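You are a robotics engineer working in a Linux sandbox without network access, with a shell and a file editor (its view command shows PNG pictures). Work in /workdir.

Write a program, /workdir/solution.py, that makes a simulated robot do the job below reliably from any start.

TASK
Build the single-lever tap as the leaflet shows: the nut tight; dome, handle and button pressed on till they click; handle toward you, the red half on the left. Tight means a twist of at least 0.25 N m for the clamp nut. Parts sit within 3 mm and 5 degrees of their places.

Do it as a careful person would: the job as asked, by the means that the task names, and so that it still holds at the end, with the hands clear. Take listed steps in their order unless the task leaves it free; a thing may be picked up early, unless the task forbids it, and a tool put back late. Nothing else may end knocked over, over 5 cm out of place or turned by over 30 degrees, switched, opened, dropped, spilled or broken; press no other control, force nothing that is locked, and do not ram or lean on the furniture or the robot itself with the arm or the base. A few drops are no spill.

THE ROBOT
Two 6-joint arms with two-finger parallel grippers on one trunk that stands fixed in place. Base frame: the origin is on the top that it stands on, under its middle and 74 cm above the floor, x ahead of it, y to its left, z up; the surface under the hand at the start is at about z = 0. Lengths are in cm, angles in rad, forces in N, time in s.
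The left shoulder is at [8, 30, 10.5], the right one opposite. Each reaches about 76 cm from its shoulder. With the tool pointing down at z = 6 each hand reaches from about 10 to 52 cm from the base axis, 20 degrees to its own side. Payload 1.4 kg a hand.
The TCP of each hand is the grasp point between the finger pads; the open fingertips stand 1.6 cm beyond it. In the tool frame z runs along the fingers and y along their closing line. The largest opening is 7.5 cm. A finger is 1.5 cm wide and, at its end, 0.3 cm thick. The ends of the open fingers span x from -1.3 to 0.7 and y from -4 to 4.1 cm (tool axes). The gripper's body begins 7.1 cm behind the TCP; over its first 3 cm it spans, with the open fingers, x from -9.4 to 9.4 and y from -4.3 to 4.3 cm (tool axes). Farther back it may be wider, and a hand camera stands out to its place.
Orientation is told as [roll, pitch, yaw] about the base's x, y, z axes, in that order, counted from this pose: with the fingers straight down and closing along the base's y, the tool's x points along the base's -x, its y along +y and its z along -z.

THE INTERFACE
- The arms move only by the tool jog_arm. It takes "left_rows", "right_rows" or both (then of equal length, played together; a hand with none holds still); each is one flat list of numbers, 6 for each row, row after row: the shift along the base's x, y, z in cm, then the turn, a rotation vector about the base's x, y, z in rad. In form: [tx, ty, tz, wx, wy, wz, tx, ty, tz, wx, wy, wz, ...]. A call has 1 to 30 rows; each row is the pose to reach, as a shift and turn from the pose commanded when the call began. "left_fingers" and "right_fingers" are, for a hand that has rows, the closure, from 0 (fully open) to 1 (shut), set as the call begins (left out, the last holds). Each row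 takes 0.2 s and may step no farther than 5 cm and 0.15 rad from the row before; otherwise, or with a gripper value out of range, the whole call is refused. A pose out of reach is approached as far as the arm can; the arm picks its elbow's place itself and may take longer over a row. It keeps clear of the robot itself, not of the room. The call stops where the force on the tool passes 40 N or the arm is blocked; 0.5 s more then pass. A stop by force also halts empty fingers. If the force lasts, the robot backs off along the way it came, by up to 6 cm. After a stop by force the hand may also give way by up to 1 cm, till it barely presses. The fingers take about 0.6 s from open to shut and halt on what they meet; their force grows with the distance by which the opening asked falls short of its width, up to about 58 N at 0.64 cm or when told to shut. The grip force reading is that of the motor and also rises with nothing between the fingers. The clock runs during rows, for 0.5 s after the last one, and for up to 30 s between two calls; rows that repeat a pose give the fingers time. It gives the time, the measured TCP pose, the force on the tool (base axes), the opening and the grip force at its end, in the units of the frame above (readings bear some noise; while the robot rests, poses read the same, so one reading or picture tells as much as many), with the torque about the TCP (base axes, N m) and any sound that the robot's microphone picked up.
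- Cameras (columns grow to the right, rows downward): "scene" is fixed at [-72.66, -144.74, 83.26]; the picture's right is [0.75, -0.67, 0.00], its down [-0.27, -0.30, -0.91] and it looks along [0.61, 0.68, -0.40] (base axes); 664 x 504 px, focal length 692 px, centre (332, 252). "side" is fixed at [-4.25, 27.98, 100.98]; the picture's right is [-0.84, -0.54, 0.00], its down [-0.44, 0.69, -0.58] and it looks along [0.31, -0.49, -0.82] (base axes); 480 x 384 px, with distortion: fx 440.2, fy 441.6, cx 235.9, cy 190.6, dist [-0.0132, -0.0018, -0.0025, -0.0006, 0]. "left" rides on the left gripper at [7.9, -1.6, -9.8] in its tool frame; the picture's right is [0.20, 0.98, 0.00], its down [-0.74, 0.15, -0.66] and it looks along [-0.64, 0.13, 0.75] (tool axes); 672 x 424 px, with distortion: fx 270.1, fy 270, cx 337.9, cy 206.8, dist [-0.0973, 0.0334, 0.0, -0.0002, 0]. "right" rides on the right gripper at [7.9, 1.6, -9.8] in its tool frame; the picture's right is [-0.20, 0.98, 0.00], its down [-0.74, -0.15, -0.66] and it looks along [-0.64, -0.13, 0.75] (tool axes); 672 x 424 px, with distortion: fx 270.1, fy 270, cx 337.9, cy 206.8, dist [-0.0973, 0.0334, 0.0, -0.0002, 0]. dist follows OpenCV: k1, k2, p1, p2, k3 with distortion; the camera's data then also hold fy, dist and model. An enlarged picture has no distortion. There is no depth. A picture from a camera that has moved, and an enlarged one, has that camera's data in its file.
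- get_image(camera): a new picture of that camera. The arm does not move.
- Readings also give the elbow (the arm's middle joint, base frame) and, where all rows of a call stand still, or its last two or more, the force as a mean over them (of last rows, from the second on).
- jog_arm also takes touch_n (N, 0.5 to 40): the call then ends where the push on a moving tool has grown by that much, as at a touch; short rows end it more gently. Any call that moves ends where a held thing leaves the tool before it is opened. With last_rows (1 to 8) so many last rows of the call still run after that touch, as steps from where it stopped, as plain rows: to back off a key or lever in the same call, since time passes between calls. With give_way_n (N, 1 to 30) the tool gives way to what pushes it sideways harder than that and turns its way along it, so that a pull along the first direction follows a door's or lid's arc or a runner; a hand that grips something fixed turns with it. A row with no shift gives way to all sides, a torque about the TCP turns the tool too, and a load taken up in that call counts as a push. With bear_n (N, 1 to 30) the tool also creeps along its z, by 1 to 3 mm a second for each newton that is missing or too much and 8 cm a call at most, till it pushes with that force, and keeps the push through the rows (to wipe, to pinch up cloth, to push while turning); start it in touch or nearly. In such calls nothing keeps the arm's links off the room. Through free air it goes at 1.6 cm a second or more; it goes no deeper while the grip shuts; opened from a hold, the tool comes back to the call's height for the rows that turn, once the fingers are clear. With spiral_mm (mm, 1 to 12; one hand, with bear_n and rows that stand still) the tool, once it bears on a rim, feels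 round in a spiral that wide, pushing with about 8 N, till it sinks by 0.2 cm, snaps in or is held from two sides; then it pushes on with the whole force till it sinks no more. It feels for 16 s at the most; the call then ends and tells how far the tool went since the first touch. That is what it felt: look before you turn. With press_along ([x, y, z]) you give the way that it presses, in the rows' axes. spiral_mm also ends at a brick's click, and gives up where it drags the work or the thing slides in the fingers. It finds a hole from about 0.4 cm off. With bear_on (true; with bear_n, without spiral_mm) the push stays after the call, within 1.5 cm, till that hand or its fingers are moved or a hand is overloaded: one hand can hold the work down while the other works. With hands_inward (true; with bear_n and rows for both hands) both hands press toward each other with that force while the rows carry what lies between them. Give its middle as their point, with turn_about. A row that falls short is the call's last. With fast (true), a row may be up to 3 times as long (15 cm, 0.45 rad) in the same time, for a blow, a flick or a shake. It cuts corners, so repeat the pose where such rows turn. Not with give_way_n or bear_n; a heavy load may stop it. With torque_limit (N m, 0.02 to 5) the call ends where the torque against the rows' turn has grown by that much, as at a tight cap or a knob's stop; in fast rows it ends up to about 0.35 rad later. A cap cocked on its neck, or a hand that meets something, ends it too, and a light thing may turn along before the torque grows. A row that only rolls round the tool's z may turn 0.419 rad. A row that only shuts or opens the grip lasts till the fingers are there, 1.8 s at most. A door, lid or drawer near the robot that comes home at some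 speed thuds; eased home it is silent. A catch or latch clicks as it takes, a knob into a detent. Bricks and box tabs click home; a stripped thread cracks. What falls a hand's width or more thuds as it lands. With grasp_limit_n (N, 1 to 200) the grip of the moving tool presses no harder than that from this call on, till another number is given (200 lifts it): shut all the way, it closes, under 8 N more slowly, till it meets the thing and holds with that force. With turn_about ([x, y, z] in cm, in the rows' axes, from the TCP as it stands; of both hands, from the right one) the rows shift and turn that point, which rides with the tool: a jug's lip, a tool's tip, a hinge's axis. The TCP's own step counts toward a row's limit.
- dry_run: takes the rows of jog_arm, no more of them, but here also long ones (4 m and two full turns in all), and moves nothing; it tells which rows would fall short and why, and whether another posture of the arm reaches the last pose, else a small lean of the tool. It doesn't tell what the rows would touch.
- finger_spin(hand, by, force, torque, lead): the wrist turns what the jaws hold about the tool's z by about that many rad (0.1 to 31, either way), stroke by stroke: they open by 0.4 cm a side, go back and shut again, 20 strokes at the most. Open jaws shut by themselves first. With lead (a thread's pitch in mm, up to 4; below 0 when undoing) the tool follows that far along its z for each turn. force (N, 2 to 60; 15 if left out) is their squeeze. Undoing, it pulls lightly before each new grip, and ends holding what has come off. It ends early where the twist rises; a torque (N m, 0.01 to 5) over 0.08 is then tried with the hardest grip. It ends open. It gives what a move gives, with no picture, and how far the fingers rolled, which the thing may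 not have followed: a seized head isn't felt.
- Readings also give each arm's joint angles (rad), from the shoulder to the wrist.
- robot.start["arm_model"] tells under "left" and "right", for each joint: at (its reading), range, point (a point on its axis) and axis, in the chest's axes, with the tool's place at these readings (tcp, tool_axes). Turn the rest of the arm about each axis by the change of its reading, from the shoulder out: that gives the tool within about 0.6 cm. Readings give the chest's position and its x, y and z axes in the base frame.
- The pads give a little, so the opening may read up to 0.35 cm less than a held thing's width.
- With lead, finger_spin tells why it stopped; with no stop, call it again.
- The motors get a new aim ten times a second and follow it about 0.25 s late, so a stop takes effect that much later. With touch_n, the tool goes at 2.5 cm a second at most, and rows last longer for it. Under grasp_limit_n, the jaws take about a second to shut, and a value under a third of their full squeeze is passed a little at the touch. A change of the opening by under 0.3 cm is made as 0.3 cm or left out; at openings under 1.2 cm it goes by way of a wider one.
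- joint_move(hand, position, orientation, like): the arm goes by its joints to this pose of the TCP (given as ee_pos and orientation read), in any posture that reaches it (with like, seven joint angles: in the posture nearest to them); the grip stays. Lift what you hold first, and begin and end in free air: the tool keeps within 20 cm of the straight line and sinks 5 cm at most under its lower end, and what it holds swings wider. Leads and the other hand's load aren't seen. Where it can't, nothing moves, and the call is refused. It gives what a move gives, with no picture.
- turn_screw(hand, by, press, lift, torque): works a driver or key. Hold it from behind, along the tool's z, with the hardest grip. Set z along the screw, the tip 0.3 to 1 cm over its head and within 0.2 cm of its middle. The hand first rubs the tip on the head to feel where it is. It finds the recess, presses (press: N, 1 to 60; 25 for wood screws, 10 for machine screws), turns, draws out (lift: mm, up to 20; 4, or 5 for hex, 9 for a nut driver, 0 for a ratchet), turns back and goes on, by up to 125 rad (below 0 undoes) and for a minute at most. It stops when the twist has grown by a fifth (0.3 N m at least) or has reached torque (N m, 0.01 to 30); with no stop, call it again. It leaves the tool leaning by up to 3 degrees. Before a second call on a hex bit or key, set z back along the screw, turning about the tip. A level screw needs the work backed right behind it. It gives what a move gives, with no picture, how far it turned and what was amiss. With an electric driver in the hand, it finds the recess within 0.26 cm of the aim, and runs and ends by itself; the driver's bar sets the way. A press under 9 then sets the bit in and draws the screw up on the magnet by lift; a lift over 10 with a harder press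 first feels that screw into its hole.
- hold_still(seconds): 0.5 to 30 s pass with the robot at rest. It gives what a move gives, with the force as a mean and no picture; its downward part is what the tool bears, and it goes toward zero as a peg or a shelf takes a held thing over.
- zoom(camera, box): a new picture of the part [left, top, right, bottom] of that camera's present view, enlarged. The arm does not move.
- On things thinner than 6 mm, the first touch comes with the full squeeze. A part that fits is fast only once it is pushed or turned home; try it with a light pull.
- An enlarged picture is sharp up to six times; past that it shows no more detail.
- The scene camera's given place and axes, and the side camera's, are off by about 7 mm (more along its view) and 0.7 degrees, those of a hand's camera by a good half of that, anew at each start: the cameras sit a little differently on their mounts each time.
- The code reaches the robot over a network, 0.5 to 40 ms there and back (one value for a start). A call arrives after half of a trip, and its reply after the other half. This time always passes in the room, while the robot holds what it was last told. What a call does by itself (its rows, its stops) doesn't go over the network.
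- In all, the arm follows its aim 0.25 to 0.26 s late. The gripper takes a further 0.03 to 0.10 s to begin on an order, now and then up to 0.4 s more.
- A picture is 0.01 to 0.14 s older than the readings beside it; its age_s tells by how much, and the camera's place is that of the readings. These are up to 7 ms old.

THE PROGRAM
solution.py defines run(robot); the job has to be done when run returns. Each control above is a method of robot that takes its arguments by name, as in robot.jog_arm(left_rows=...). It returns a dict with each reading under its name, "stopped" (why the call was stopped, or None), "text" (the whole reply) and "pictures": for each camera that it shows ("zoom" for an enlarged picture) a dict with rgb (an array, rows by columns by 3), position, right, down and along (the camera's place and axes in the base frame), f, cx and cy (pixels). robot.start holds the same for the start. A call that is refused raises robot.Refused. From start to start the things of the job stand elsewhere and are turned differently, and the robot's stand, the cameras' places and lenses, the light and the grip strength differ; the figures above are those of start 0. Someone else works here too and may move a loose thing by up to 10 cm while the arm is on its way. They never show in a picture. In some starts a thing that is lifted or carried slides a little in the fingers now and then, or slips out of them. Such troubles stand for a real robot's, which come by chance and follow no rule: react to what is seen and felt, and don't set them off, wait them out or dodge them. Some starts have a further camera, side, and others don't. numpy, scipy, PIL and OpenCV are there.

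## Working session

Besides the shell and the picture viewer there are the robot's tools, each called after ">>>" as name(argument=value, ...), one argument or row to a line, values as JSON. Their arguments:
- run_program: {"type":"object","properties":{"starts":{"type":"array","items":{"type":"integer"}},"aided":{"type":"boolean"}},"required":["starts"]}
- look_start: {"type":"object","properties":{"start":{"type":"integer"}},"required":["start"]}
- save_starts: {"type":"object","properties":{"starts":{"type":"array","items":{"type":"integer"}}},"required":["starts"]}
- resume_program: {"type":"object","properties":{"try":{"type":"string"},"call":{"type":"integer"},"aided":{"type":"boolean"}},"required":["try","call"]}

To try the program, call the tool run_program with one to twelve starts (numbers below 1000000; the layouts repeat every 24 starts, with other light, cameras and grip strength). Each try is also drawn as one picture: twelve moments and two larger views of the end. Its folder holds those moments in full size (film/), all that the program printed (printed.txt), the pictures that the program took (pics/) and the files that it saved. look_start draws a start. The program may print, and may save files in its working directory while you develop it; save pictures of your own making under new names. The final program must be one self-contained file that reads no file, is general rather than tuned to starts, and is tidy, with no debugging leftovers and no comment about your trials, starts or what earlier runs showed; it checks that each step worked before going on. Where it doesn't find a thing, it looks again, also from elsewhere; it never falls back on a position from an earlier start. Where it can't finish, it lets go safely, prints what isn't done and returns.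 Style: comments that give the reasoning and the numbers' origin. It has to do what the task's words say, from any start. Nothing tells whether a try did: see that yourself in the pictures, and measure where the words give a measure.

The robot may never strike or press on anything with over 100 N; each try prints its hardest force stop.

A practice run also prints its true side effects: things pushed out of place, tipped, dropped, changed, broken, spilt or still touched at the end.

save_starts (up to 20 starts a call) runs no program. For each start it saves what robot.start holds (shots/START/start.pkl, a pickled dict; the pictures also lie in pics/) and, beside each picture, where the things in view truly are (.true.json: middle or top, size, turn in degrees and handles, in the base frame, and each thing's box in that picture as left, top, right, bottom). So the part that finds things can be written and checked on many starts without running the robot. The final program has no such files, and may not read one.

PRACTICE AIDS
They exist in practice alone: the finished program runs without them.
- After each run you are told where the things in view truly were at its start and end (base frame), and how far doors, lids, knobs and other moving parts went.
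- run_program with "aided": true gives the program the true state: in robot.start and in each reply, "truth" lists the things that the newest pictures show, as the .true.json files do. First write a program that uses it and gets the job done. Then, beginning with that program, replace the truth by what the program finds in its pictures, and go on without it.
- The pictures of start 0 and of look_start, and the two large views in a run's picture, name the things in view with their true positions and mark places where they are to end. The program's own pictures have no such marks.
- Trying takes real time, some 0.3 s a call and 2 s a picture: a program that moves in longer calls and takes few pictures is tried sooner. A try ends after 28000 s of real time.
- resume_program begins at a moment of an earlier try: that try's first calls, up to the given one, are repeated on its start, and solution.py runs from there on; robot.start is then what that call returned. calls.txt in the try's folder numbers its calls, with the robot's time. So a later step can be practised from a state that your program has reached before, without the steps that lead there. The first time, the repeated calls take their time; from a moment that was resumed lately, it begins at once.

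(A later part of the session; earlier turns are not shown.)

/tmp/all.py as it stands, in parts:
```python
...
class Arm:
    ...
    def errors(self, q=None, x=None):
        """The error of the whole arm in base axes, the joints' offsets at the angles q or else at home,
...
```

```bash
cd /workdir && sed -n 1,75p src/h_plan.py; cat exp/dev.py | head -80
```

```text
# ------------------------------------------------------------ choosing grasps
class Part:
    """How a kind of part is held and how it goes on.

    width: across the grip. lows: heights over its underside for the fingertips' lowest corner.
    top: upper end of the gripped wall. entry: height of its underside over the table where the
    close fit begins. keyed: whether its turn matters. click: the push (N) at which it snaps home.
    """

    def __init__(self, width, lows, top, entry, keyed=False, click=0):
        self.width, self.lows, self.top, self.entry, self.keyed, self.click = width, lows, top, entry, keyed, click


PARTS = {
    "base ring": Part(5.8, (0.15,), 1.04, BODY_TOP),
    "glide ring": Part(5.5, (-0.3, 0.02), 0.36, BODY_TOP),
    "spout": Part(5.5, (2.0,), 4.7, BODY_TOP, keyed=True),
    "cartridge": Part(3.48, (2.62,), 3.4, BODY_TOP, keyed=True),
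    "nut": Part(4.8, (0.7,), 2.55, 11.4),
    "dome": Part(5.5, (1.0,), 2.9, 11.9, click=25),
    "handle": Part(4.5, (0.35,), 1.7, 14.0, keyed=True, click=20),
    "button": Part(2.0, (0.15,), 0.9, 15.2, keyed=True, click=8),
}


class Step:
    """A part's kind, the height of its underside when it is home, and the height to which it is led.

    A part that is screwed or clicks is `secured` once that has been felt or heard. The `whim` grows
    with each setback, and adds so much chance to the costs that other ways get tried.
    """

    def __init__(self, kind, seat, halt):
        self.kind, self.seat, self.halt, self.part = kind, seat, halt, PARTS[kind]
        self.thing, self.secured, self.whim = None, kind != "nut" and not self.part.click, 0.0

    def home(self, yaw=0.0):
        """The part's pose on the tap. The spout hangs in its play by the weight of its tube."""
        droop = pose(rot([0, 0.031, 0]), (-0.07, 0, 0)) if self.kind == "spout" else np.eye(4)
        return flat_pose(0, 0, self.seat, yaw) @ droop


# The leaflet's order. The rings slide the last bit by themselves, where the palm would meet the
# body's top or the fingertips the part below. The nut stops at its thread, the last three at their catches.
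STEPS = [("base ring", 1.8, 3.0), ("glide ring", 2.9, 3.25), ("spout", 3.35, 3.3), ("glide ring", 8.14, 8.5),
         ("cartridge", 8.0, 8.0), ("nut", 9.2, 9.65), ("dome", 8.62, 8.8), ("handle", 12.7, 12.85),
         ("button", 14.7, 14.8)]
# With this lean the wrist's centre is right over the fingertips: a push then hardly bends the wrist.
BEST_LEAN = 0.24
LEANS = (-0.3, -0.15, 0.0, 0.12, BEST_LEAN, 0.36, 0.48, 0.6, 0.72, 0.82, 0.91, 0.95)
HOVER = 5.0
# The fingers come this much wider than the part; the second figure is for where things stand close.
SPARES = (1.8, 0.9)
# With a ring any lower than this, the palm comes near the body's top.
LOWEST = 3.4
# What it costs to put a part down and take it anew, on the scale of pose_cost.
REGRASP = 2.0


def pad_grasp(point, R, depth):
    """The tool pose that puts the pads, `depth` behind the fingertips, on a point."""
    return pose(R, np.array(point) - R @ [0.05, 0, TIP - depth])


class Grasps:
    """The ways to hold a kind of part: tool poses in its axes, widths and costs.

    Those of one `style` differ only by a turn about the part's axis. Those of style -1 serve only
    to move the part about: to fetch it out of a corner, to stand it up or to swivel it.
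    """

    def __init__(self, kind):
        part, rows, around = PARTS[kind], [], np.arange(24) * math.pi / 12
        for style, (low, lean) in enumerate(itertools.product(part.lows, LEANS)):
            depth = min(0.7, (part.top - low) / 2)
import pickle, os, time, sys, json, glob
np.set_printoptions(precision=2,suppress=True,linewidth=200)
START=int(os.getcwd().split('start')[-1].split('_')[0]) if 'start' in os.getcwd() else 0
_out=open('out.txt','w'); _S={'n':0,'k':0,'cell':None}
def say(*a):
    c=_S['cell']; print('[%d %.0fs]'%(_S['n'],c.readings['clock'] if c else 0),*a,file=_out,flush=True)
def g6(d): return np.r_[d[:3],np.degrees(d[3:])].round(2)
_call=Cell.call
def call(self,name,**k):
    _S['cell']=self; r=_call(self,name,**k); _S['n']+=1
    if 'truth' in r: _S['truth']=r['truth']
    extra=[l for l in r['text'].splitlines() if not l.startswith(('left_','right_','chest','clock','left joints','right joints'))]
    if extra and name not in('zoom','get_image','dry_run'): say('  TEXT',name,' | '.join(extra)[:300])
    return r
Cell.call=call
def overlay(view,bodies,tag):
    im=view.rgb.copy()
    for sh,T in bodies:
        e=view.edge_points(sh,T,4)
        for (u,v) in e['uv']:
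            im[int(v+.5),int(u+.5)]=(255,0,255)
    _S['k']+=1; cv2.imwrite('o%03d_%03d_%s.jpg'%(_S['k'],_S['n'],tag),im[...,::-1],[cv2.IMWRITE_JPEG_QUALITY,92])
def logged(name,show):
    f=globals()[name]
    def g(*a,**k):
        r=f(*a,**k); show(r,*a,**k); return r
    globals()[name]=g
def keep(view,sh,f,name,text=''):
    say('   fit',name,'score %.2f n %d surprise %.0f'%(f.score,f.count,f.surprise),g6(gap(f.T,f.prior)),text,'o%d'%(_S['k']+1))
    overlay(view,[(sh,f.T)],name.replace(' ',''))
def miss(kind,T):
    c=lambda T: apply(T,(7.6,0,4.5)) if kind=='spout' else apply(T,(7,0,0)) if kind=='peg board' else T[:3,3]
    L=[true_pose_of(t) for t in saved_truth(START) if KINDS[t['name']]==kind]
    if not L: return 0,0
    B=min(L,key=lambda B:norm(c(B)-c(T)))
    if kind=='spout' and abs(B[2,2])<.5: return norm((c(B)-c(T))[:2]),math.degrees(tilt_of(T)-tilt_of(B))
    return norm((c(B)-c(T))[:2]),math.degrees(wrap(math.atan2(T[1,0],T[0,0])-math.atan2(B[1,0],B[0,0])))
_search=search; _S['quiet']=0
def search(view,shape,poses,covariance,others=(),keep_=2,**k):
    f=_search(view,shape,poses,covariance,others,k.get('keep',keep_))
    if not _S['quiet']: keep(view,shape,f,next((k[0] for k,s in _shapes.items() if s is shape),'tap'))
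    return f
def quiet(name):
    f=globals()[name]
    def g(*a,**k):
        _S['quiet']+=1
        try: return f(*a,**k)
        finally: _S['quiet']-=1
    globals()[name]=g
quiet('examine'); quiet('check_known'); quiet('search_by_hub')
logged('search_by_hub',lambda f,view,kind,*a: keep(view,shape_of(kind),f,kind))
logged('rated',lambda f,sight,kind,fit,*a: hasattr(f,'view') and keep(f.view,shape_of(kind),f,kind,'col %.2f share %.2f EX q %.2f range %.0f off %.1f yaw %.0f'%(f.colour,f.share,f.quality,norm(f.T[:3,3]-f.view.eye),*miss(kind,f.T))))
logged('offers',lambda r,cell,arm,sight,kind,rests,bar: r and say('   offers',kind,['%.2f/%.2f off %.0f'%(f.quality,f.colour,miss(kind,f.T)[0]) for f in r]))
def _known(r,cell,arm,sight): _S['sight']=sight
logged('check_known',_known)
def _scan(r,cell,arm,*a,**k):
    v=_S['sight'].view; b=v.blockers; v.blockers=b[:2]
    overlay(v,[(sh,v.T@A) for sh,A in b[2:]],'scan')
    say('SCAN',arm.name,arm.read_angles(),'missing',[t.kind for t in cell.things if not t.sure],'o%d'%_S['k'])
logged('scan',_scan)
KINDS={'base ring':'base ring','glide ring':'glide ring','tap spout':'spout','tap cartridge':'cartridge','clamp nut':'nut','dome cover':'dome','tap handle':'handle','red and blue button':'button','single-lever tap leaflet':'leaflet','peg board':'peg board','ribbed board':'ribbed board'}
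def true_pose_of(t):
    k=KINDS[t['name']]; c=np.array(t['centre']); yaw=math.radians(t['yaw'])
    if k=='leaflet': return flat_pose(c[0],c[1],0,yaw)@flat_pose(0,-9.65,0,-math.pi/2)
    if k=='peg board': return flat_pose(c[0],c[1],0,yaw)@flat_pose(7,0,0,math.pi)
    if k=='ribbed board': return flat_pose(c[0],c[1],0,yaw)
    R=rot([0,0,yaw-math.pi/2])
    if k=='spout':
        R=R@rot([0,math.radians(t['tilt']),0]); return pose(R,c-R@[7.6,0,4.5])
    if k=='handle': c=c-R@[3.1,0,0]
    return pose(R,(c[0],c[1],t['foot_top_z'][0]))
def saved_truth(s):
    T={}
    for f in glob.glob(f'/workdir/shots/{s%24}/pics/*.true.json'):
        for t in json.load(open(f))['things']: T[(t['name'],tuple(t['centre']))]=t
    return list(T.values())
def show_truth(name=''):
    for t in _S.get('truth',[]):
        if name in t['name']: say('   TRUE',t['name'],t['centre'],'yaw',t['yaw'],'tilt',t['tilt'],t['foot_top_z'])
import io
```

```bash
cd /workdir && python - <<'EOF'
p='src/a_geom.py'
s=open(p).read()
doc='''"""Builds the single-lever tap in the leaflet's order: base ring, glide ring, spout, glide ring,
cartridge, clamp nut, dome, handle, button.

The fits have about 1 mm of play, but the arms' readings are off by some millimetres and degrees. So all
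is measured with the hands' cameras, by fitting the edges of a thing's mesh to a picture, and each fit
also tells a filter more about the arms' errors. A held part is led onto the tap by pictures that show both.

A step is done when its part is seen to sit home, and the nut has been felt tight or the click heard.
A part that was moved, or has slipped from the fingers, is searched for and taken anew.

Lengths are in cm, angles in rad, forces in N. A pose is a 4 x 4 matrix, in base axes unless told otherwise.
"""
'''
if not s.startswith('"""'):
    open(p,'w').write(doc+s)
EOF
python tools/build.py && cat src/*.py > /tmp/all.py && python tools/lint.py /tmp/all.py && python -c "import ast;ast.parse(open('solution.py').read())" && head -16 solution.py && cp solution.py /tmp/final_c18b.py && md5sum solution.py
```

```text
undefined set()
unused {'_'}
attrs never read set()
long []
"""Builds the single-lever tap in the leaflet's order: base ring, glide ring, spout, glide ring,
cartridge, clamp nut, dome, handle, button.

The fits have about 1 mm of play, but the arms' readings are off by some millimetres and degrees. So all
is measured with the hands' cameras, by fitting the edges of a thing's mesh to a picture, and each fit
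also tells a filter more about the arms' errors. A held part is led onto the tap by pictures that show both.

A step is done when its part is seen to sit home, and the nut has been felt tight or the click heard.
A part that was moved, or has slipped from the fingers, is searched for and taken anew.

Lengths are in cm, angles in rad, forces in N. A pose is a 4 x 4 matrix, in base axes unless told otherwise.
"""
import functools
import itertools
import math

b693d1d221a8643a353ae1bf68689fb2  solution.py
```

>>> run_program(
  starts=[4020,4021,4022,4023,4024,4025,4026,4027,4028,4029,4030,4031],
)

```text
start 4020: the program ran to its end; ended at 882 s after 499 calls; force stops 0; side effects: none; picture: runs/045_start4020/film.png
truly, at the start (base frame, cm): base ring middle [38.6, 9.8, 0.6], turned 22.0 degrees; glide ring middle [56.9, 45.9, 1.8], turned -54.0 degrees; tap spout middle [33.5, 27.9, 2.2], turned 151.0 degrees; glide ring middle [49.6, 40.5, 1.8], turned -54.0 degrees; tap cartridge middle [46.7, 11.5, 3.0], turned -134.0 degrees; clamp nut middle [22.8, -1.8, 1.3], turned -147.0 degrees; dome cover middle [9.9, -7.2, 1.8], turned -45.0 degrees; tap handle middle [16.4, 15.4, 1.7], turned -69.0 degrees; red and blue button middle [11.6, 3.0, 0.5], turned 157.0 degrees; ribbed board middle [53.2, 43.2, 0.8], turned -144.0 degrees; peg board middle [62.6, 35.7, 2.9], turned -135.0 degrees; single-lever tap leaflet middle [64.1, 5.6, 13.3], turned -135.0 degrees
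truly, at the end (base frame, cm): base ring middle [36.5, 19.5, 2.3], turned 38.0 degrees; glide ring middle [36.4, 19.5, 8.3], turned -52.0 degrees; tap spout middle [31.1, 24.9, 7.7], turned -135.0 degrees; glide ring middle [36.4, 19.4, 3.1], turned -38.0 degrees; tap cartridge middle [36.2, 19.6, 11.0], turned -135.0 degrees; clamp nut middle [36.4, 19.4, 10.5], turned -122.0 degrees; dome cover middle [36.4, 19.4, 10.4], turned -52.0 degrees; tap handle middle [34.1, 21.7, 14.4], turned -135.0 degrees; red and blue button middle [36.3, 19.5, 15.2], turned -135.0 degrees; ribbed board middle [53.2, 43.2, 0.8], turned -144.0 degrees
The tap is built.

start 4021: the program ran to its end; ended at 838 s after 464 calls; force stops 0; side effects: none; picture: runs/045_start4021/film.png
truly, at the start (base frame, cm): base ring middle [25.7, 3.9, 0.6], turned -47.0 degrees; glide ring middle [30.3, 33.1, 1.8], turned 17.0 degrees; tap spout middle [48.9, 32.2, 3.2], turned -137.0 degrees; glide ring middle [33.0, 24.5, 1.8], turned 17.0 degrees; tap cartridge middle [22.8, -5.7, 3.0], turned -179.0 degrees; clamp nut middle [32.5, -22.0, 1.3], turned -135.0 degrees; dome cover middle [23.9, -13.0, 1.8], turned 47.0 degrees; tap handle middle [43.1, -20.5, 1.7], turned -4.0 degrees; red and blue button middle [34.5, -33.3, 0.5], turned -24.0 degrees; peg board middle [44.4, 28.0, 2.9], turned -87.0 degrees; ribbed board middle [31.6, 28.8, 0.8], turned -73.0 degrees; single-lever tap leaflet middle [61.1, -15.9, 13.3], turned -98.0 degrees
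truly, at the end (base frame, cm): base ring middle [36.9, -5.5, 2.3], turned -60.0 degrees; glide ring middle [37.0, -5.5, 8.4], turned -31.0 degrees; tap spout middle [29.4, -5.5, 7.7], turned -90.0 degrees; glide ring middle [37.0, -5.5, 3.1], turned -19.0 degrees; tap cartridge middle [36.8, -5.5, 11.0], turned -90.0 degrees; clamp nut middle [37.0, -5.5, 10.5], turned -120.0 degrees; dome cover middle [37.0, -5.5, 10.4], turned 0.0 degrees; tap handle middle [33.8, -5.5, 14.4], turned -90.0 degrees; red and blue button middle [36.9, -5.5, 15.2], turned -90.0 degrees; ribbed board middle [31.6, 28.8, 0.8], turned -73.0 degrees; peg board middle [44.4, 28.0, 2.9], turned -87.0 degrees
The tap is built.

start 4022: the program ran to its end; ended at 950 s after 510 calls; force stops 0; side effects: none; picture: runs/045_start4022/film.png
truly, at the start (base frame, cm): base ring middle [20.5, -16.8, 0.6], turned 155.0 degrees; glide ring middle [14.6, 18.8, 1.8], turned -31.0 degrees; tap spout middle [40.6, 25.7, 2.6], turned -132.0 degrees; glide ring middle [10.0, 11.0, 1.8], turned -31.0 degrees; tap cartridge middle [24.1, -37.1, 3.0], turned 39.0 degrees; clamp nut middle [45.6, -14.6, 1.3], turned 21.0 degrees; dome cover middle [37.9, -28.2, 1.8], turned 165.0 degrees; tap handle middle [54.0, -38.6, 1.7], turned 100.0 degrees; red and blue button middle [43.6, -45.4, 0.5], turned 15.0 degrees; peg board middle [39.5, 22.3, 2.9], turned -60.0 degrees; single-lever tap leaflet middle [61.4, -8.5, 13.3], turned -91.0 degrees; ribbed board middle [12.3, 14.9, 0.8], turned -121.0 degrees
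truly, at the end (base frame, cm): base ring middle [31.9, -10.5, 2.3], turned 173.0 degrees; glide ring middle [32.0, -10.5, 8.4], turned -135.0 degrees; tap spout middle [24.4, -10.5, 7.7], turned -90.0 degrees; glide ring middle [32.0, -10.5, 3.1], turned -120.0 degrees; tap cartridge middle [31.8, -10.6, 11.0], turned -90.0 degrees; clamp nut middle [32.0, -10.5, 10.5], turned 7.0 degrees; dome cover middle [32.0, -10.5, 10.4], turned -160.0 degrees; tap handle middle [28.9, -10.6, 14.4], turned -90.0 degrees; red and blue button middle [32.0, -10.6, 15.2], turned -90.0 degrees; ribbed board middle [12.3, 14.9, 0.8], turned -121.0 degrees; peg board middle [39.3, 22.1, 2.9], turned -59.0 degrees
handle: the handle isn't where it was
The tap is built.

start 4023: the program ran to its end; ended at 965 s after 538 calls; force stops 0; side effects: none; picture: runs/045_start4023/film.png
truly, at the start (base frame, cm): base ring middle [29.9, -1.9, 0.6], turned 94.0 degrees; glide ring middle [15.5, 13.4, 1.8], turned 12.0 degrees; tap spout middle [46.7, 30.6, 2.5], turned 93.0 degrees; glide ring middle [17.3, 4.6, 1.8], turned 12.0 degrees; tap cartridge middle [26.0, -22.3, 3.0], turned -49.0 degrees; clamp nut middle [51.4, -16.3, 1.3], turned 8.0 degrees; dome cover middle [34.6, -27.2, 1.8], turned -119.0 degrees; tap handle middle [16.1, -38.5, 1.7], turned -23.0 degrees; red and blue button middle [19.0, -55.3, 0.5], turned -176.0 degrees; peg board middle [41.3, 19.8, 2.9], turned -98.0 degrees; single-lever tap leaflet middle [66.2, -18.7, 13.3], turned -91.0 degrees; ribbed board middle [16.4, 9.0, 0.8], turned -78.0 degrees
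truly, at the end (base frame, cm): base ring middle [37.0, -15.5, 2.3], turned 67.0 degrees; glide ring middle [37.1, -15.5, 3.1], turned 0.0 degrees; tap spout middle [29.4, -15.4, 7.7], turned -90.0 degrees; glide ring middle [36.9, -15.5, 8.3], turned -30.0 degrees; tap cartridge middle [36.8, -15.5, 11.0], turned -90.0 degrees; clamp nut middle [37.0, -15.5, 10.5], turned -22.0 degrees; dome cover middle [37.0, -15.5, 10.4], turned -136.0 degrees; tap handle middle [33.8, -15.5, 14.4], turned -90.0 degrees; red and blue button middle [36.9, -15.5, 15.2], turned -90.0 degrees; ribbed board middle [16.4, 9.0, 0.8], turned -78.0 degrees; peg board middle [41.3, 19.8, 2.9], turned -98.0 degrees
The tap is built.

start 4024: the program ran to its end; ended at 1044 s after 555 calls; force stops 0; side effects: none; picture: runs/045_start4024/film.png
truly, at the start (base frame, cm): base ring middle [25.8, -9.5, 0.6], turned 8.0 degrees; glide ring middle [14.7, 18.2, 1.8], turned 33.0 degrees; tap spout middle [42.4, 39.0, 2.8], turned -88.0 degrees; glide ring middle [19.5, 10.6, 1.8], turned 33.0 degrees; tap cartridge middle [55.3, -33.8, 3.0], turned 113.0 degrees; clamp nut middle [28.2, -18.2, 1.3], turned 127.0 degrees; dome cover middle [24.5, -33.0, 1.8], turned -174.0 degrees; tap handle middle [42.0, -24.3, 1.7], turned 95.0 degrees; red and blue button middle [24.0, -40.0, 0.5], turned 69.0 degrees; peg board middle [40.6, 30.4, 2.9], turned -88.0 degrees; ribbed board middle [17.1, 14.4, 0.8], turned -57.0 degrees; single-lever tap leaflet middle [59.1, 4.5, 13.3], turned -97.0 degrees
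truly, at the end (base frame, cm): base ring middle [37.0, -5.5, 2.3], turned 8.0 degrees; glide ring middle [37.0, -5.5, 8.3], turned -22.0 degrees; tap spout middle [29.4, -5.6, 7.7], turned -89.0 degrees; glide ring middle [37.0, -5.5, 3.1], turned 1.0 degrees; tap cartridge middle [36.8, -5.5, 11.0], turned -91.0 degrees; clamp nut middle [37.0, -5.5, 10.5], turned 130.0 degrees; dome cover middle [37.0, -5.5, 10.4], turned -157.0 degrees; tap handle middle [33.8, -5.5, 14.4], turned -91.0 degrees; red and blue button middle [36.9, -5.5, 15.2], turned -91.0 degrees; ribbed board middle [17.1, 14.4, 0.8], turned -57.0 degrees; peg board middle [40.6, 30.4, 2.9], turned -88.0 degrees
handle: stopped in row 9 (right hand): the held thing left the tool; the commanded pose is now the measured one
The tap is built.

start 4025: the program ran to its end; ended at 780 s after 449 calls; force stops 0; side effects: none; picture: runs/045_start4025/film.png
truly, at the start (base frame, cm): base ring middle [51.2, 24.4, 0.6], turned -110.0 degrees; glide ring middle [49.2, 45.7, 1.8], turned -43.0 degrees; tap spout middle [29.3, 28.2, 2.6], turned -70.0 degrees; glide ring middle [43.1, 39.1, 1.8], turned -43.0 degrees; tap cartridge middle [28.4, 8.8, 3.0], turned -135.0 degrees; clamp nut middle [-4.9, 16.0, 1.3], turned 157.0 degrees; dome cover middle [8.4, -10.8, 1.8], turned 177.0 degrees; tap handle middle [38.8, 11.1, 1.7], turned -156.0 degrees; red and blue button middle [13.2, -4.9, 0.5], turned -178.0 degrees; ribbed board middle [46.2, 42.4, 0.8], turned -133.0 degrees; peg board middle [62.6, 35.7, 2.9], turned -135.0 degrees; single-lever tap leaflet middle [50.9, -3.1, 13.3], turned -130.0 degrees
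truly, at the end (base frame, cm): base ring middle [36.4, 19.4, 2.3], turned -138.0 degrees; glide ring middle [36.4, 19.4, 8.3], turned -53.0 degrees; tap spout middle [31.0, 24.8, 7.7], turned -135.0 degrees; glide ring middle [36.4, 19.4, 3.1], turned -45.0 degrees; tap cartridge middle [36.3, 19.5, 11.0], turned -135.0 degrees; clamp nut middle [36.4, 19.4, 10.5], turned -159.0 degrees; dome cover middle [36.4, 19.4, 10.4], turned -90.0 degrees; tap handle middle [34.2, 21.7, 14.4], turned -136.0 degrees; red and blue button middle [36.4, 19.4, 15.2], turned -135.0 degrees; single-lever tap leaflet middle [50.9, -3.1, 13.3], turned -130.0 degrees; ribbed board middle [46.2, 42.4, 0.8], turned -133.0 degrees
nut: the fingers didn't shut on the nut
The tap is built.

start 4026: the program ran to its end; ended at 916 s after 521 calls; force stops 0; side effects: none; picture: runs/045_start4026/film.png
truly, at the start (base frame, cm): base ring middle [43.5, -16.3, 0.6], turned -155.0 degrees; glide ring middle [71.4, 8.9, 1.8], turned -81.0 degrees; tap spout middle [42.8, 5.3, 2.6], turned -66.0 degrees; glide ring middle [62.6, 7.5, 1.8], turned -81.0 degrees; tap cartridge middle [29.5, -5.0, 3.0], turned -20.0 degrees; clamp nut middle [33.9, -17.8, 1.3], turned 102.0 degrees; dome cover middle [23.7, 5.5, 1.8], turned -140.0 degrees; tap handle middle [22.9, -18.3, 1.7], turned 158.0 degrees; red and blue button middle [18.2, 16.0, 0.5], turned -83.0 degrees; single-lever tap leaflet middle [46.1, -36.1, 13.3], turned 180.0 degrees; ribbed board middle [67.0, 8.2, 0.8], turned -171.0 degrees; peg board middle [74.5, -14.0, 2.9], turned -180.0 degrees
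truly, at the end (base frame, cm): base ring middle [44.4, -7.0, 2.3], turned -173.0 degrees; glide ring middle [55.6, -21.2, 0.2], turned -106.0 degrees; tap spout middle [44.4, 0.6, 7.7], turned -179.0 degrees; glide ring middle [44.6, -7.0, 3.1], turned -74.0 degrees; tap cartridge middle [44.5, -6.9, 11.0], turned -179.0 degrees; clamp nut middle [44.5, -7.0, 10.5], turned 88.0 degrees; dome cover middle [44.5, -7.0, 10.4], turned -172.0 degrees; tap handle middle [44.5, -4.0, 14.4], turned -180.0 degrees; red and blue button middle [44.5, -7.1, 15.2], turned -179.0 degrees; single-lever tap leaflet middle [46.1, -36.1, 13.3], turned 180.0 degrees
glide ring: the glide ring doesn't show on the tap
The tap is built.

start 4027: the program ran to its end; ended at 901 s after 487 calls; force stops 0; side effects: none; picture: runs/045_start4027/film.png
truly, at the start (base frame, cm): base ring middle [26.4, 27.2, 0.6], turned 165.0 degrees; glide ring middle [28.7, 49.3, 1.8], turned -35.0 degrees; tap spout middle [17.9, 12.3, 2.6], turned -52.0 degrees; glide ring middle [23.5, 41.9, 1.8], turned -35.0 degrees; tap cartridge middle [20.5, -2.5, 3.0], turned 179.0 degrees; clamp nut middle [44.8, -5.6, 1.3], turned -108.0 degrees; dome cover middle [56.0, -16.6, 1.8], turned -126.0 degrees; tap handle middle [44.9, 16.4, 1.7], turned 177.0 degrees; red and blue button middle [29.9, -5.5, 0.5], turned 91.0 degrees; peg board middle [44.0, 44.5, 2.9], turned -90.0 degrees; ribbed board middle [26.1, 45.6, 0.8], turned -125.0 degrees; single-lever tap leaflet middle [64.0, 14.2, 13.3], turned -91.0 degrees
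truly, at the end (base frame, cm): base ring middle [37.0, 14.5, 2.3], turned 165.0 degrees; glide ring middle [37.0, 14.4, 8.3], turned -38.0 degrees; tap spout middle [29.4, 14.5, 7.7], turned -90.0 degrees; glide ring middle [37.1, 14.5, 3.1], turned -53.0 degrees; tap cartridge middle [36.8, 14.5, 11.0], turned -90.0 degrees; clamp nut middle [37.0, 14.5, 10.5], turned -122.0 degrees; dome cover middle [37.0, 14.5, 10.4], turned -52.0 degrees; tap handle middle [33.8, 14.5, 14.4], turned -90.0 degrees; red and blue button middle [36.9, 14.5, 15.2], turned -90.0 degrees; ribbed board middle [26.1, 45.6, 0.8], turned -125.0 degrees; peg board middle [44.0, 44.5, 2.9], turned -90.0 degrees
The tap is built.

start 4028: the program ran to its end; ended at 756 s after 429 calls; force stops 0; side effects: none; picture: runs/045_start4028/film.png
truly, at the start (base frame, cm): base ring middle [24.3, 27.9, 0.6], turned 141.0 degrees; glide ring middle [45.3, 50.4, 1.8], turned -41.0 degrees; tap spout middle [60.3, 34.5, 5.8], turned 163.0 degrees; glide ring middle [39.5, 43.5, 1.8], turned -41.0 degrees; tap cartridge middle [19.5, -0.1, 3.0], turned 35.0 degrees; clamp nut middle [19.7, 20.1, 1.3], turned 139.0 degrees; dome cover middle [4.4, 10.3, 1.8], turned 47.0 degrees; tap handle middle [30.7, 2.0, 1.7], turned 0.0 degrees; red and blue button middle [25.2, 8.7, 0.5], turned 155.0 degrees; ribbed board middle [42.4, 46.9, 0.8], turned -131.0 degrees; peg board middle [60.0, 33.4, 2.9], turned -107.0 degrees; single-lever tap leaflet middle [55.3, -0.2, 13.3], turned -135.0 degrees
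truly, at the end (base frame, cm): base ring middle [36.5, 19.5, 2.3], turned 98.0 degrees; glide ring middle [36.4, 19.4, 8.3], turned -53.0 degrees; tap spout middle [31.0, 24.8, 7.7], turned -135.0 degrees; glide ring middle [36.4, 19.4, 3.1], turned -37.0 degrees; tap cartridge middle [36.2, 19.6, 11.0], turned -135.0 degrees; clamp nut middle [36.4, 19.4, 10.5], turned -173.0 degrees; dome cover middle [36.4, 19.4, 10.4], turned -180.0 degrees; tap handle middle [34.1, 21.7, 14.4], turned -135.0 degrees; red and blue button middle [36.3, 19.5, 15.2], turned -135.0 degrees; ribbed board middle [42.4, 46.9, 0.8], turned -131.0 degrees; single-lever tap leaflet middle [55.3, -0.2, 13.3], turned -135.0 degrees
dome: stopped in row 5 (left hand): the arm was blocked; the commanded pose is now the measured one
The tap is built.

start 4029: the program ran to its end; ended at 1028 s after 531 calls; force stops 0; side effects: none; picture: runs/045_start4029/film.png
truly, at the start (base frame, cm): base ring middle [25.0, 11.7, 0.6], turned 87.0 degrees; glide ring middle [21.7, 36.4, 1.8], turned -9.0 degrees; tap spout middle [46.6, 7.9, 2.6], turned -18.0 degrees; glide ring middle [20.2, 27.5, 1.8], turned -9.0 degrees; tap cartridge middle [28.0, 19.2, 3.0], turned -83.0 degrees; clamp nut middle [54.8, -26.0, 1.3], turned 172.0 degrees; dome cover middle [41.3, -20.5, 1.8], turned 167.0 degrees; tap handle middle [52.3, 27.2, 1.7], turned -179.0 degrees; red and blue button middle [22.4, 18.6, 0.5], turned -16.0 degrees; peg board middle [44.0, 44.5, 2.9], turned -90.0 degrees; ribbed board middle [21.0, 32.0, 0.8], turned -99.0 degrees; single-lever tap leaflet middle [65.9, 14.5, 13.3], turned -90.0 degrees
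truly, at the end (base frame, cm): base ring middle [36.9, 14.5, 2.3], turned 105.0 degrees; glide ring middle [37.0, 14.6, 3.1], turned -22.0 degrees; tap spout middle [29.4, 14.4, 7.7], turned -89.0 degrees; glide ring middle [37.0, 14.5, 8.3], turned -141.0 degrees; tap cartridge middle [36.8, 14.5, 11.0], turned -90.0 degrees; clamp nut middle [37.0, 14.5, 10.5], turned -153.0 degrees; dome cover middle [37.0, 14.5, 10.4], turned -178.0 degrees; tap handle middle [33.8, 14.5, 14.4], turned -90.0 degrees; red and blue button middle [36.9, 14.5, 15.2], turned -90.0 degrees; ribbed board middle [21.0, 32.0, 0.8], turned -99.0 degrees; peg board middle [44.0, 44.5, 2.9], turned -90.0 degrees
cartridge: the cartridge isn't where it was
The tap is built.

start 4030: the program ran to its end; ended at 837 s after 463 calls; force stops 0; side effects: none; picture: runs/045_start4030/film.png
truly, at the start (base frame, cm): base ring middle [45.0, 33.3, 0.6], turned 26.0 degrees; glide ring middle [39.0, 45.8, 1.8], turned -62.0 degrees; tap spout middle [65.1, 39.2, 3.2], turned -145.0 degrees; glide ring middle [31.0, 41.6, 1.8], turned -62.0 degrees; tap cartridge middle [7.2, -11.0, 3.0], turned 104.0 degrees; clamp nut middle [19.3, 23.2, 1.3], turned 143.0 degrees; dome cover middle [17.4, 10.0, 1.8], turned 166.0 degrees; tap handle middle [29.1, 10.8, 1.7], turned -138.0 degrees; red and blue button middle [12.1, -8.6, 0.5], turned -133.0 degrees; ribbed board middle [35.0, 43.7, 0.8], turned -152.0 degrees; peg board middle [62.9, 45.3, 2.9], turned -153.0 degrees; single-lever tap leaflet middle [50.5, 1.5, 13.3], turned -130.0 degrees
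truly, at the end (base frame, cm): base ring middle [32.8, 22.9, 2.3], turned 8.0 degrees; glide ring middle [32.9, 22.9, 8.3], turned -53.0 degrees; tap spout middle [27.4, 28.3, 7.7], turned -134.0 degrees; glide ring middle [32.9, 22.9, 3.1], turned -38.0 degrees; tap cartridge middle [32.7, 23.1, 11.0], turned -135.0 degrees; clamp nut middle [32.9, 23.0, 10.5], turned 63.0 degrees; dome cover middle [32.9, 23.0, 10.4], turned -151.0 degrees; tap handle middle [30.6, 25.2, 14.4], turned -136.0 degrees; red and blue button middle [32.8, 23.0, 15.2], turned -135.0 degrees; ribbed board middle [35.0, 43.7, 0.8], turned -152.0 degrees; single-lever tap leaflet middle [50.5, 1.5, 13.3], turned -130.0 degrees
The tap is built.

start 4031: the program ran to its end; ended at 774 s after 454 calls; force stops 0; side effects: none; picture: runs/045_start4031/film.png
truly, at the start (base frame, cm): base ring middle [27.2, -9.1, 0.6], turned 55.0 degrees; glide ring middle [18.7, 26.1, 1.8], turned 37.0 degrees; tap spout middle [43.3, 27.3, 3.3], turned 6.0 degrees; glide ring middle [24.2, 19.0, 1.8], turned 37.0 degrees; tap cartridge middle [38.8, -27.1, 3.0], turned -70.0 degrees; clamp nut middle [46.2, -21.9, 1.3], turned 71.0 degrees; dome cover middle [29.7, -22.5, 1.8], turned 137.0 degrees; tap handle middle [51.5, -36.9, 1.7], turned -3.0 degrees; red and blue button middle [51.8, -15.3, 0.5], turned 8.0 degrees; peg board middle [46.1, 20.9, 2.9], turned -92.0 degrees; ribbed board middle [21.4, 22.6, 0.8], turned -53.0 degrees; single-lever tap leaflet middle [65.6, -4.0, 13.3], turned -87.0 degrees
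truly, at the end (base frame, cm): base ring middle [37.0, -5.5, 2.3], turned 37.0 degrees; glide ring middle [37.0, -5.5, 8.4], turned -22.0 degrees; tap spout middle [29.4, -5.4, 7.7], turned -91.0 degrees; glide ring middle [37.0, -5.5, 3.1], turned 4.0 degrees; tap cartridge middle [36.8, -5.5, 11.0], turned -90.0 degrees; clamp nut middle [37.0, -5.5, 10.5], turned 39.0 degrees; dome cover middle [37.0, -5.5, 10.4], turned 157.0 degrees; tap handle middle [33.8, -5.6, 14.4], turned -89.0 degrees; red and blue button middle [36.9, -5.5, 15.2], turned -90.0 degrees; ribbed board middle [21.4, 22.6, 0.8], turned -53.0 degrees
The tap is built.
```

View /workdir/runs/045_start4026/film.png

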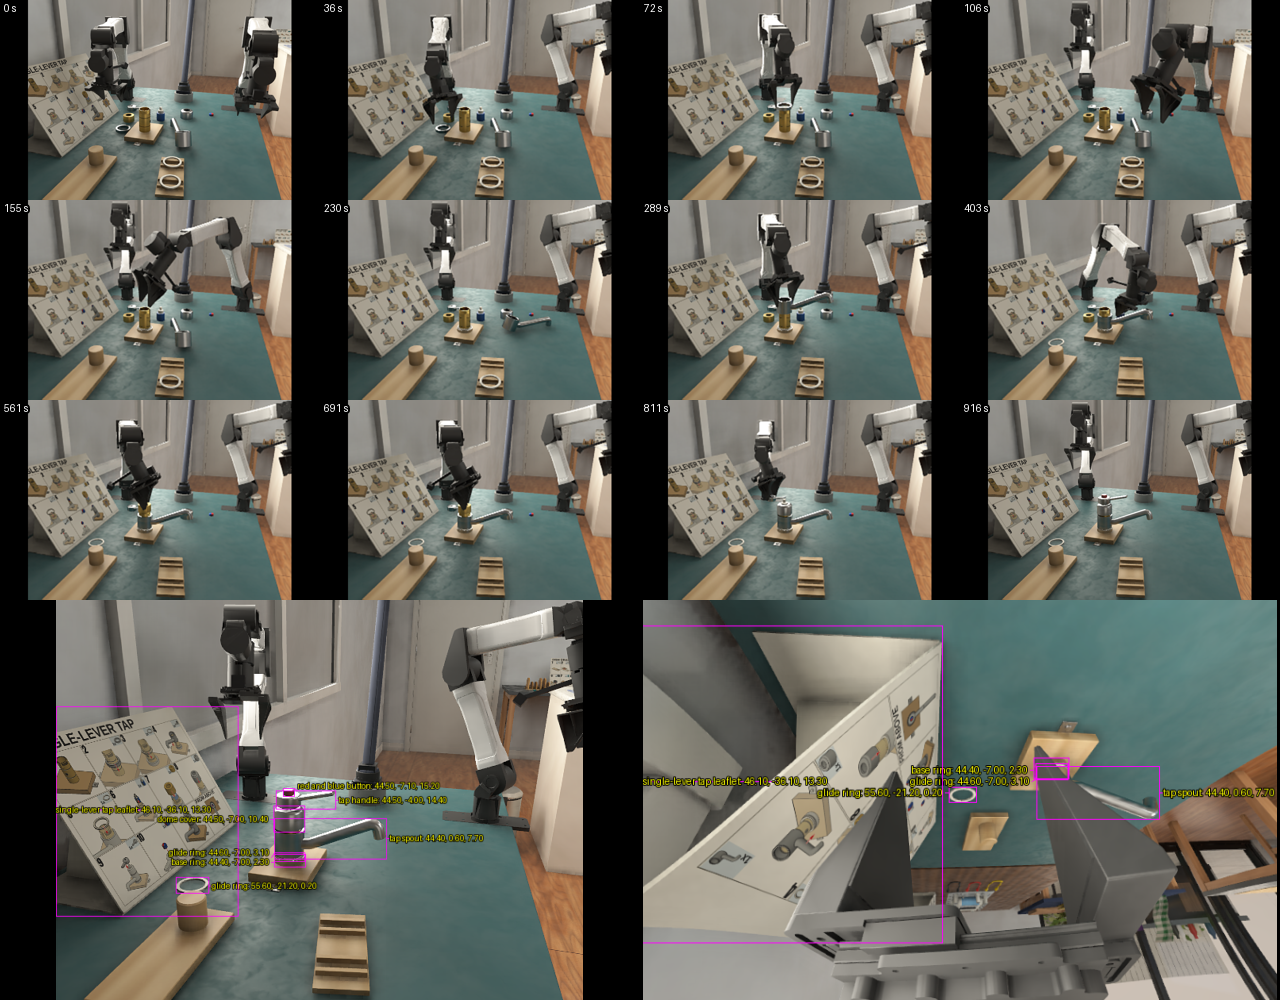

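```bash
cd /workdir && awk '$1>40 && $1<290' runs/045_start4026/calls.txt | sed 's/ s / /; s/jog_arm/j/; s/get_image/IMG/; s/zoom/z/' | tr '\n' ';' ; echo; ls runs/045_start4026/pics | grep png | head -120 | tr '\n' ' '; sed -n 110,244p src/g_cell.py
```

```text
41 44.9 z;42 47.7 j;43 47.7 z;44 47.8 z;45 51.0 j;46 51.0 z;47 54.0 j;48 54.0 z;49 56.7 j;50 56.7 z;51 59.4 j;52 59.4 z;53 62.7 j;54 62.7 z;55 66.0 j;56 66.1 z;57 68.8 j;58 68.8 z;59 71.5 j;60 71.5 z;61 74.2 j;62 74.2 z;63 76.9 j;64 76.9 z;65 80.2 j;66 82.2 j;67 84.1 j;68 86.0 j;69 88.1 j;70 90.1 j;71 91.6 j;72 94.1 j;73 96.3 j;74 96.3 z;75 99.6 j;76 105.7 j;77 105.7 IMG;78 106.3 z;79 106.5 z;80 106.7 z;81 109.4 j;82 111.9 j;83 111.9 z;84 115.0 j;85 117.5 j;86 120.8 j;87 122.5 j;88 126.2 j;89 126.2 z;90 129.1 j;91 129.1 z;92 129.3 z;93 132.5 j;94 132.5 z;95 135.4 j;96 135.4 z;97 138.1 j;98 138.1 z;99 141.5 j;100 143.4 j;101 145.3 j;102 147.2 j;103 149.1 j;104 151.2 j;105 152.7 j;106 155.2 j;107 157.6 j;108 157.6 z;109 165.8 j;110 165.8 IMG;111 166.3 z;112 172.8 j;113 175.4 j;114 175.4 z;115 178.7 j;116 181.2 j;117 184.5 j;118 187.1 j;119 188.6 j;120 189.5 j;121 193.7 j;122 193.7 z;123 201.3 j;124 201.3 z;125 204.7 j;126 207.2 j;127 210.2 j;128 212.9 j;129 215.6 j;130 218.3 j;131 219.2 j;132 221.2 j;133 223.2 j;134 230.0 j;135 230.7 j;136 234.5 j;137 234.5 IMG;138 235.0 z;139 237.4 j;140 239.9 j;141 239.9 z;142 242.8 j;143 242.8 z;144 245.7 j;145 245.7 z;146 249.0 j;147 251.5 j;148 254.2 j;149 257.4 j;150 259.9 j;151 262.4 j;152 263.9 j;153 264.8 j;154 269.2 j;155 269.2 z;156 272.2 j;157 272.2 z;158 272.5 z;159 275.8 j;160 275.8 z;161 279.2 j;162 279.2 z;163 282.2 j;164 282.2 z;165 285.3 j;166 285.3 z;167 288.9 j;168 290.9 j;169 292.8 j;170 294.7 j;171 296.6 j;172 299.0 j;173 299.9 j;174 301.8 j;175 303.7 j;176 306.2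 j;177 306.2 z;178 311.7 j;179 317.1 j;180 317.2 IMG;181 317.6 z;182 320.0 j;183 322.6 j;184 322.6 z;185 325.6 j;186 328.3 j;187 331.1 j;188 334.4 j;189 335.9 j;190 339.8 j;191 339.8 z;192 344.0 j;193 344.0 z;194 344.2 z;195 347.5 j;196 347.5 z;197 350.9 j;198 350.9 z;199 353.8 j;200 353.8 z;201 357.2 j;202 357.2 z;203 360.9 j;204 360.9 z;205 364.4 j;206 364.5 z;207 368.3 j;208 369.8 j;209 371.1 j;210 373.1 j;211 373.1 z;212 379.6 j;213 382.6 j;214 382.6 IMG;215 383.1 z;216 385.3 j;217 385.3 z;218 388.8 j;219 388.8 IMG;220 389.6 z;221 392.1 j;222 394.6 j;223 394.6 z;224 397.6 j;225 401.0 j;226 403.5 j;227 406.0 j;228 407.6 j;229 411.3 j;230 411.3 z;231 418.0 j;232 421.1 j;233 421.1 z;234 421.2 z;235 423.9 j;236 423.9 z;237 427.1 j;238 427.1 z;239 430.0 j;240 430.0 z;241 433.0 j;242 433.0 z;243 435.9 j;244 435.9 z;245 438.8 j;246 438.9 z;247 442.4 j;248 444.3 j;249 446.6 j;250 448.2 j;251 449.9 j;252 454.9 j;253 454.9 z;254 459.1 j;255 459.1 IMG;256 459.7 z;257 462.1 j;258 464.6 j;259 464.6 z;260 467.9 j;261 471.2 j;262 473.9 j;263 476.4 j;264 478.0 j;265 481.7 j;266 481.7 z;267 485.3 j;268 485.4 z;269 485.4 z;270 488.8 j;271 488.8 z;272 492.0 j;273 492.0 z;274 495.6 j;275 495.6 z;276 498.6 j;277 498.6 z;278 501.6 j;279 501.6 z;280 504.5 j;281 504.6 z;282 507.5 j;283 507.5 z;284 511.1 j;285 513.0 j;286 514.9 j;287 516.4 j;288 517.8 j;289 519.1 j;
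000_left.png 000_right.png 000_scene.png 000_side.png 004_left.png 005_zoom.png 006_zoom.png 007_zoom.png 008_zoom.png 009_zoom.png 010_zoom.png 011_zoom.png 012_zoom.png 013_right.png 014_zoom.png 015_zoom.png 016_zoom.png 017_zoom.png 019_zoom.png 021_left.png 022_zoom.png 023_zoom.png 024_zoom.png 025_zoom.png 026_zoom.png 031_right.png 032_zoom.png 033_zoom.png 034_zoom.png 035_zoom.png 036_zoom.png 040_zoom.png 048_zoom.png 051_zoom.png 052_zoom.png 054_zoom.png 057_zoom.png 059_zoom.png 062_zoom.png 064_zoom.png 067_zoom.png 069_zoom.png 072_zoom.png 074_zoom.png 077_zoom.png 090_zoom.png 095_left.png 096_zoom.png 097_zoom.png 098_zoom.png 102_zoom.png 109_zoom.png 112_zoom.png 113_zoom.png 115_zoom.png 117_zoom.png 120_zoom.png 132_zoom.png 135_left.png 136_zoom.png 140_zoom.png 149_zoom.png 152_zoom.png 167_right.png 168_zoom.png 171_zoom.png 174_zoom.png 176_zoom.png 187_zoom.png 190_zoom.png 191_zoom.png 193_zoom.png 195_zoom.png 197_zoom.png 199_zoom.png 212_zoom.png 215_left.png 216_zoom.png 220_zoom.png 228_zoom.png 230_zoom.png 231_zoom.png 233_zoom.png 235_zoom.png 237_zoom.png 239_zoom.png 242_zoom.png 244_zoom.png 249_zoom.png 253_right.png 254_zoom.png 256_zoom.png 258_right.png 259_zoom.png 262_zoom.png 270_zoom.png 273_zoom.png 274_zoom.png 276_zoom.png 279_zoom.png 281_zoom.png 283_zoom.png 285_zoom.png 287_zoom.png 295_zoom.png 297_right.png 298_zoom.png 301_zoom.png 309_zoom.png 311_zoom.png 312_zoom.png 314_zoom.png 316_zoom.png 318_zoom.png 320_zoom.png 323_zoom.png 325_zoom.png 327_zoom.png 459_zoom.png 461_right.png         return view.T @ in_camera

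    def measure_tap(self, arm, view, but=None):
        shape, others = self.tap_shapes(but)
        others += [(shape_of(arm.held.kind), arm.held_pose)] if arm.held else []
        others += [(shape_of(but.kind), self.tap @ self.stack[but])] if but else []
        fit = search(view, shape, [self.tap], self.doubt(arm, self.tap, CLAMPED, True), others)
        if fit.score > 0.5 and fit.count >= 40 and fit.surprise < 40:
            self.learn(arm, view, fit, CLAMPED, True)

    def measure_held(self, arm, view, others=()):
        """Fits the held part, which the (shape, pose) `others` may partly hide; tells whether it shows.

        Between the pads it can shift, turn about their closing line, and roll about its axis or its
        tube. If it no longer fits well where it was, it is looked for five times as far, and then swung
        round. Each fit starts from how the part was gripped, or lay after its last slide, so that the
        small errors of the fits can't add up.
        """
        tool, kind = arm.true_pose(), arm.held.kind
        T = tool @ arm.as_gripped
        to_world = np.kron(np.eye(2), tool[:3, :3])
        to_world[:3, 3:] = np.cross(tool[:3, :3].T, T[:3, 3] - apply(tool, (0, 0, 1))).T
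        by_tube = kind == "spout" and arm.held_width < 3
        roll = to_world[:, 3:] @ arm.as_gripped[:3, :3] @ (TUBE_AXES[:, 0] if by_tube else UP)

        def fit_within(scale, pivots, rolls):
            in_tool = np.diag(np.array([0.15 * scale, 0.03, 0.15 * scale, 0.01, 0.035 * scale, 0.01]) ** 2)
            rolled = 0.02 + 0.01 * scale + max(rolls) / 2
            covariance = to_world @ in_tool @ to_world.T + spread(0.02, 0.003) + np.outer(roll, roll) * rolled ** 2
            poses = [nudged(T, to_world[:, 4] * a + roll * b) for a in pivots for b in rolls]
            if kind in LEVERED and arm.held_width > 3 and scale == 1:
                return search_by_hub(view, kind, T, covariance)
            return search(view, shape_of(kind), poses, covariance, others, keep=2 + scale // 2)
        fit = near = fit_within(1, [0], [0])
        if fit.score < min(0.75, arm.held_score - 0.08):
            # Only a tube or a lever shows a roll well enough to be followed far.
            rolls = np.arange(-2, 3) * 0.08 if kind in LEVERED else [0]
            fit = fit.or_better(fit_within(5, np.arange(-4, 5) * 0.09, rolls))
        if fit.score < 0.55:
            fit = fit.or_better(fit_within(5, np.arange(-15, 16) * 0.09, [0]))
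        if fit.score < 0.5 or fit.count < 40:
            return False
        arm.in_hand, arm.held_score = inv(tool) @ fit.T, fit.score
        if fit is not near or fit.surprise > 8:
            arm.as_gripped = arm.in_hand
        return True


# ------------------------------------------------------------ ways for an arm
def room(arm, q, balls, space):
    """The least gap between the arm at joint angles (..., 6) and anything else."""
    T, points = arm.chain(q)
    every = np.concatenate([carried(T, balls), link_balls(points)], -2)
    # The table's height is known better than the place of any thing, hence the 0.25 cm.
    table = (every[..., 2] - every[..., 3]).min(-1) + 0.25
    return np.minimum(np.minimum(space.clearance(every), table), own_clearance(arm.kin, q, balls))


def arm_balls(arm):
    balls = hand_balls(arm.opening)
    return balls if arm.held is None else np.concatenate([balls, part_balls(arm.held.kind, arm.in_hand)])


def tucked(arm, heading):
    """Joint angles with the hand drawn in high over the arm's foot; the heading counts toward the other arm."""
    q = arm.kin.inverse(tool_pose((arm.kin.base[0] + 17, arm.kin.base[1], 21.5), 0, 0.35))[0]
    return np.r_[heading, q[1:]]


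def path_through(arm, corners, pace):
    """Joint angles along a broken line, `pace` cm apart as measured at the tool and the wrist."""
    fine = np.concatenate([np.linspace(a, b, 12, endpoint=False) for a, b in zip(corners, corners[1:])]
                          + [[corners[-1]]])
    T, points = arm.kin.chain(fine)
    steps = np.maximum.reduce([np.linalg.norm(np.diff(T[:, :3, 3], axis=0), axis=1),
                               np.linalg.norm(np.diff(points[:, 3], axis=0), axis=1),
                               25 * np.abs(np.diff(fine, axis=0)).max(1)])
    way = np.r_[0, np.cumsum(steps + 1e-9)]
    at = way[-1] * eased(math.ceil(way[-1] / pace) + 3)
    return np.stack([np.interp(at, way, fine[:, j]) for j in range(6)], 1), way[-1]


def find_way(arm, goal):
    """Corners of a way in joint space to the angles `goal`: straight, or over raised and drawn-in postures."""
    start, space, balls = arm.read_angles(), arm.cell.space(arm), arm_balls(arm)
    ends = room(arm, np.array([start, goal]), balls, space)

    def via(q, rise, draw):
        q = q - rise * np.eye(6)[1]
        return np.clip(q + draw * (np.r_[tucked(arm, q[0])[:5], q[5]] - q), *(arm.kin.limits + (0.06, -0.06)).T)

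    def cost(corners):
        path, length = path_through(arm, corners, 2.0)
        gaps = room(arm, path, balls, space)
        if gaps.min() < min(0.6, ends.min() - 0.05):
            return math.inf
        # The soft arm trails and cuts corners by up to 2 cm, so narrower places count against a way.
        return length + 6 * (np.maximum(3.0 - gaps, 0) ** 2).sum()

    ways = [[start, goal]] + [[start, via(start, rise, draw), via(goal, rise, draw), goal]
                              for rise in (0.1, 0.22, 0.4, 0.65) for draw in (0, 0.5, 1)]
    ways += [[start, via(start, rise, 0), via(start, rise, 1), via(goal, rise, 1), via(goal, rise, 0), goal]
             for rise in (0.15, 0.4)]
    costs = [cost(way) for way in ways]
    chance = arm.cell.chance
    while min(costs) == math.inf and len(ways) < 400:
        middle = [via(q + chance.normal(0, 0.25, 6), *chance.uniform(0, (0.7, 1))) for q in (start, goal)]
        ways.append([start, *middle, goal])
        costs.append(cost(ways[-1]))
    if min(costs) == math.inf:
        raise Setback("no free way for the arm")
    return ways[int(np.argmin(costs))]


def travel(arm, goal, opening=None):
    """Moves through free air to a true tool pose, or to joint angles."""
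    goal = arm.angles(goal) if np.ndim(goal) == 2 else goal
    for _ in range(3):
        corners = [arm.aim, *find_way(arm, goal)[1:]]
        # 3.2 cm a row is 16 cm a second.
        if arm.run(path_through(arm, corners, 3.2)[0], opening) or np.abs(arm.read_angles() - goal).max() < 0.1:
            return
    raise Setback("the arm doesn't get to its place")


def parked(arm):
    """Joint angles with an arm drawn in and turned away from the middle, as far as there is room."""
    candidates = np.array([tucked(arm, a) for a in (-1.1, -0.8, -0.5, -0.2, -1.4, 0, 0.3, 0.6)])
    return candidates[np.minimum(room(arm, candidates, hand_balls(FULL_OPENING), arm.cell.space()), 4).argmax()]


def park(arm):
    goal = parked(arm)
    if np.abs(goal - arm.read_angles()).max() > 0.1:
        travel(arm, goal)
```

```bash
cd /workdir && python - <<'EOF'
import cv2,numpy as np
d='runs/045_start4026/pics/'
names='215_left 216_zoom 220_zoom 228_zoom 230_zoom 231_zoom 233_zoom 235_zoom 237_zoom 239_zoom 242_zoom 244_zoom 249_zoom 253_right 254_zoom 256_zoom 258_right 259_zoom 262_zoom 270_zoom 273_zoom 274_zoom 276_zoom 295_zoom'.split()
ims=[]
for n in names:
    im=cv2.resize(cv2.imread(d+n+'.png'),(448,283),interpolation=cv2.INTER_AREA); cv2.putText(im,n,(4,16),0,0.55,(0,255,255),2); ims.append(im)
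def sheet(L,c): return np.vstack([np.hstack(L[i:i+c]) for i in range(0,len(L),c)])
cv2.imwrite('/tmp/m.png',sheet(ims[:12],3)); cv2.imwrite('/tmp/m2.png',sheet(ims[12:],3))
EOF
```

```text
(no output)
```

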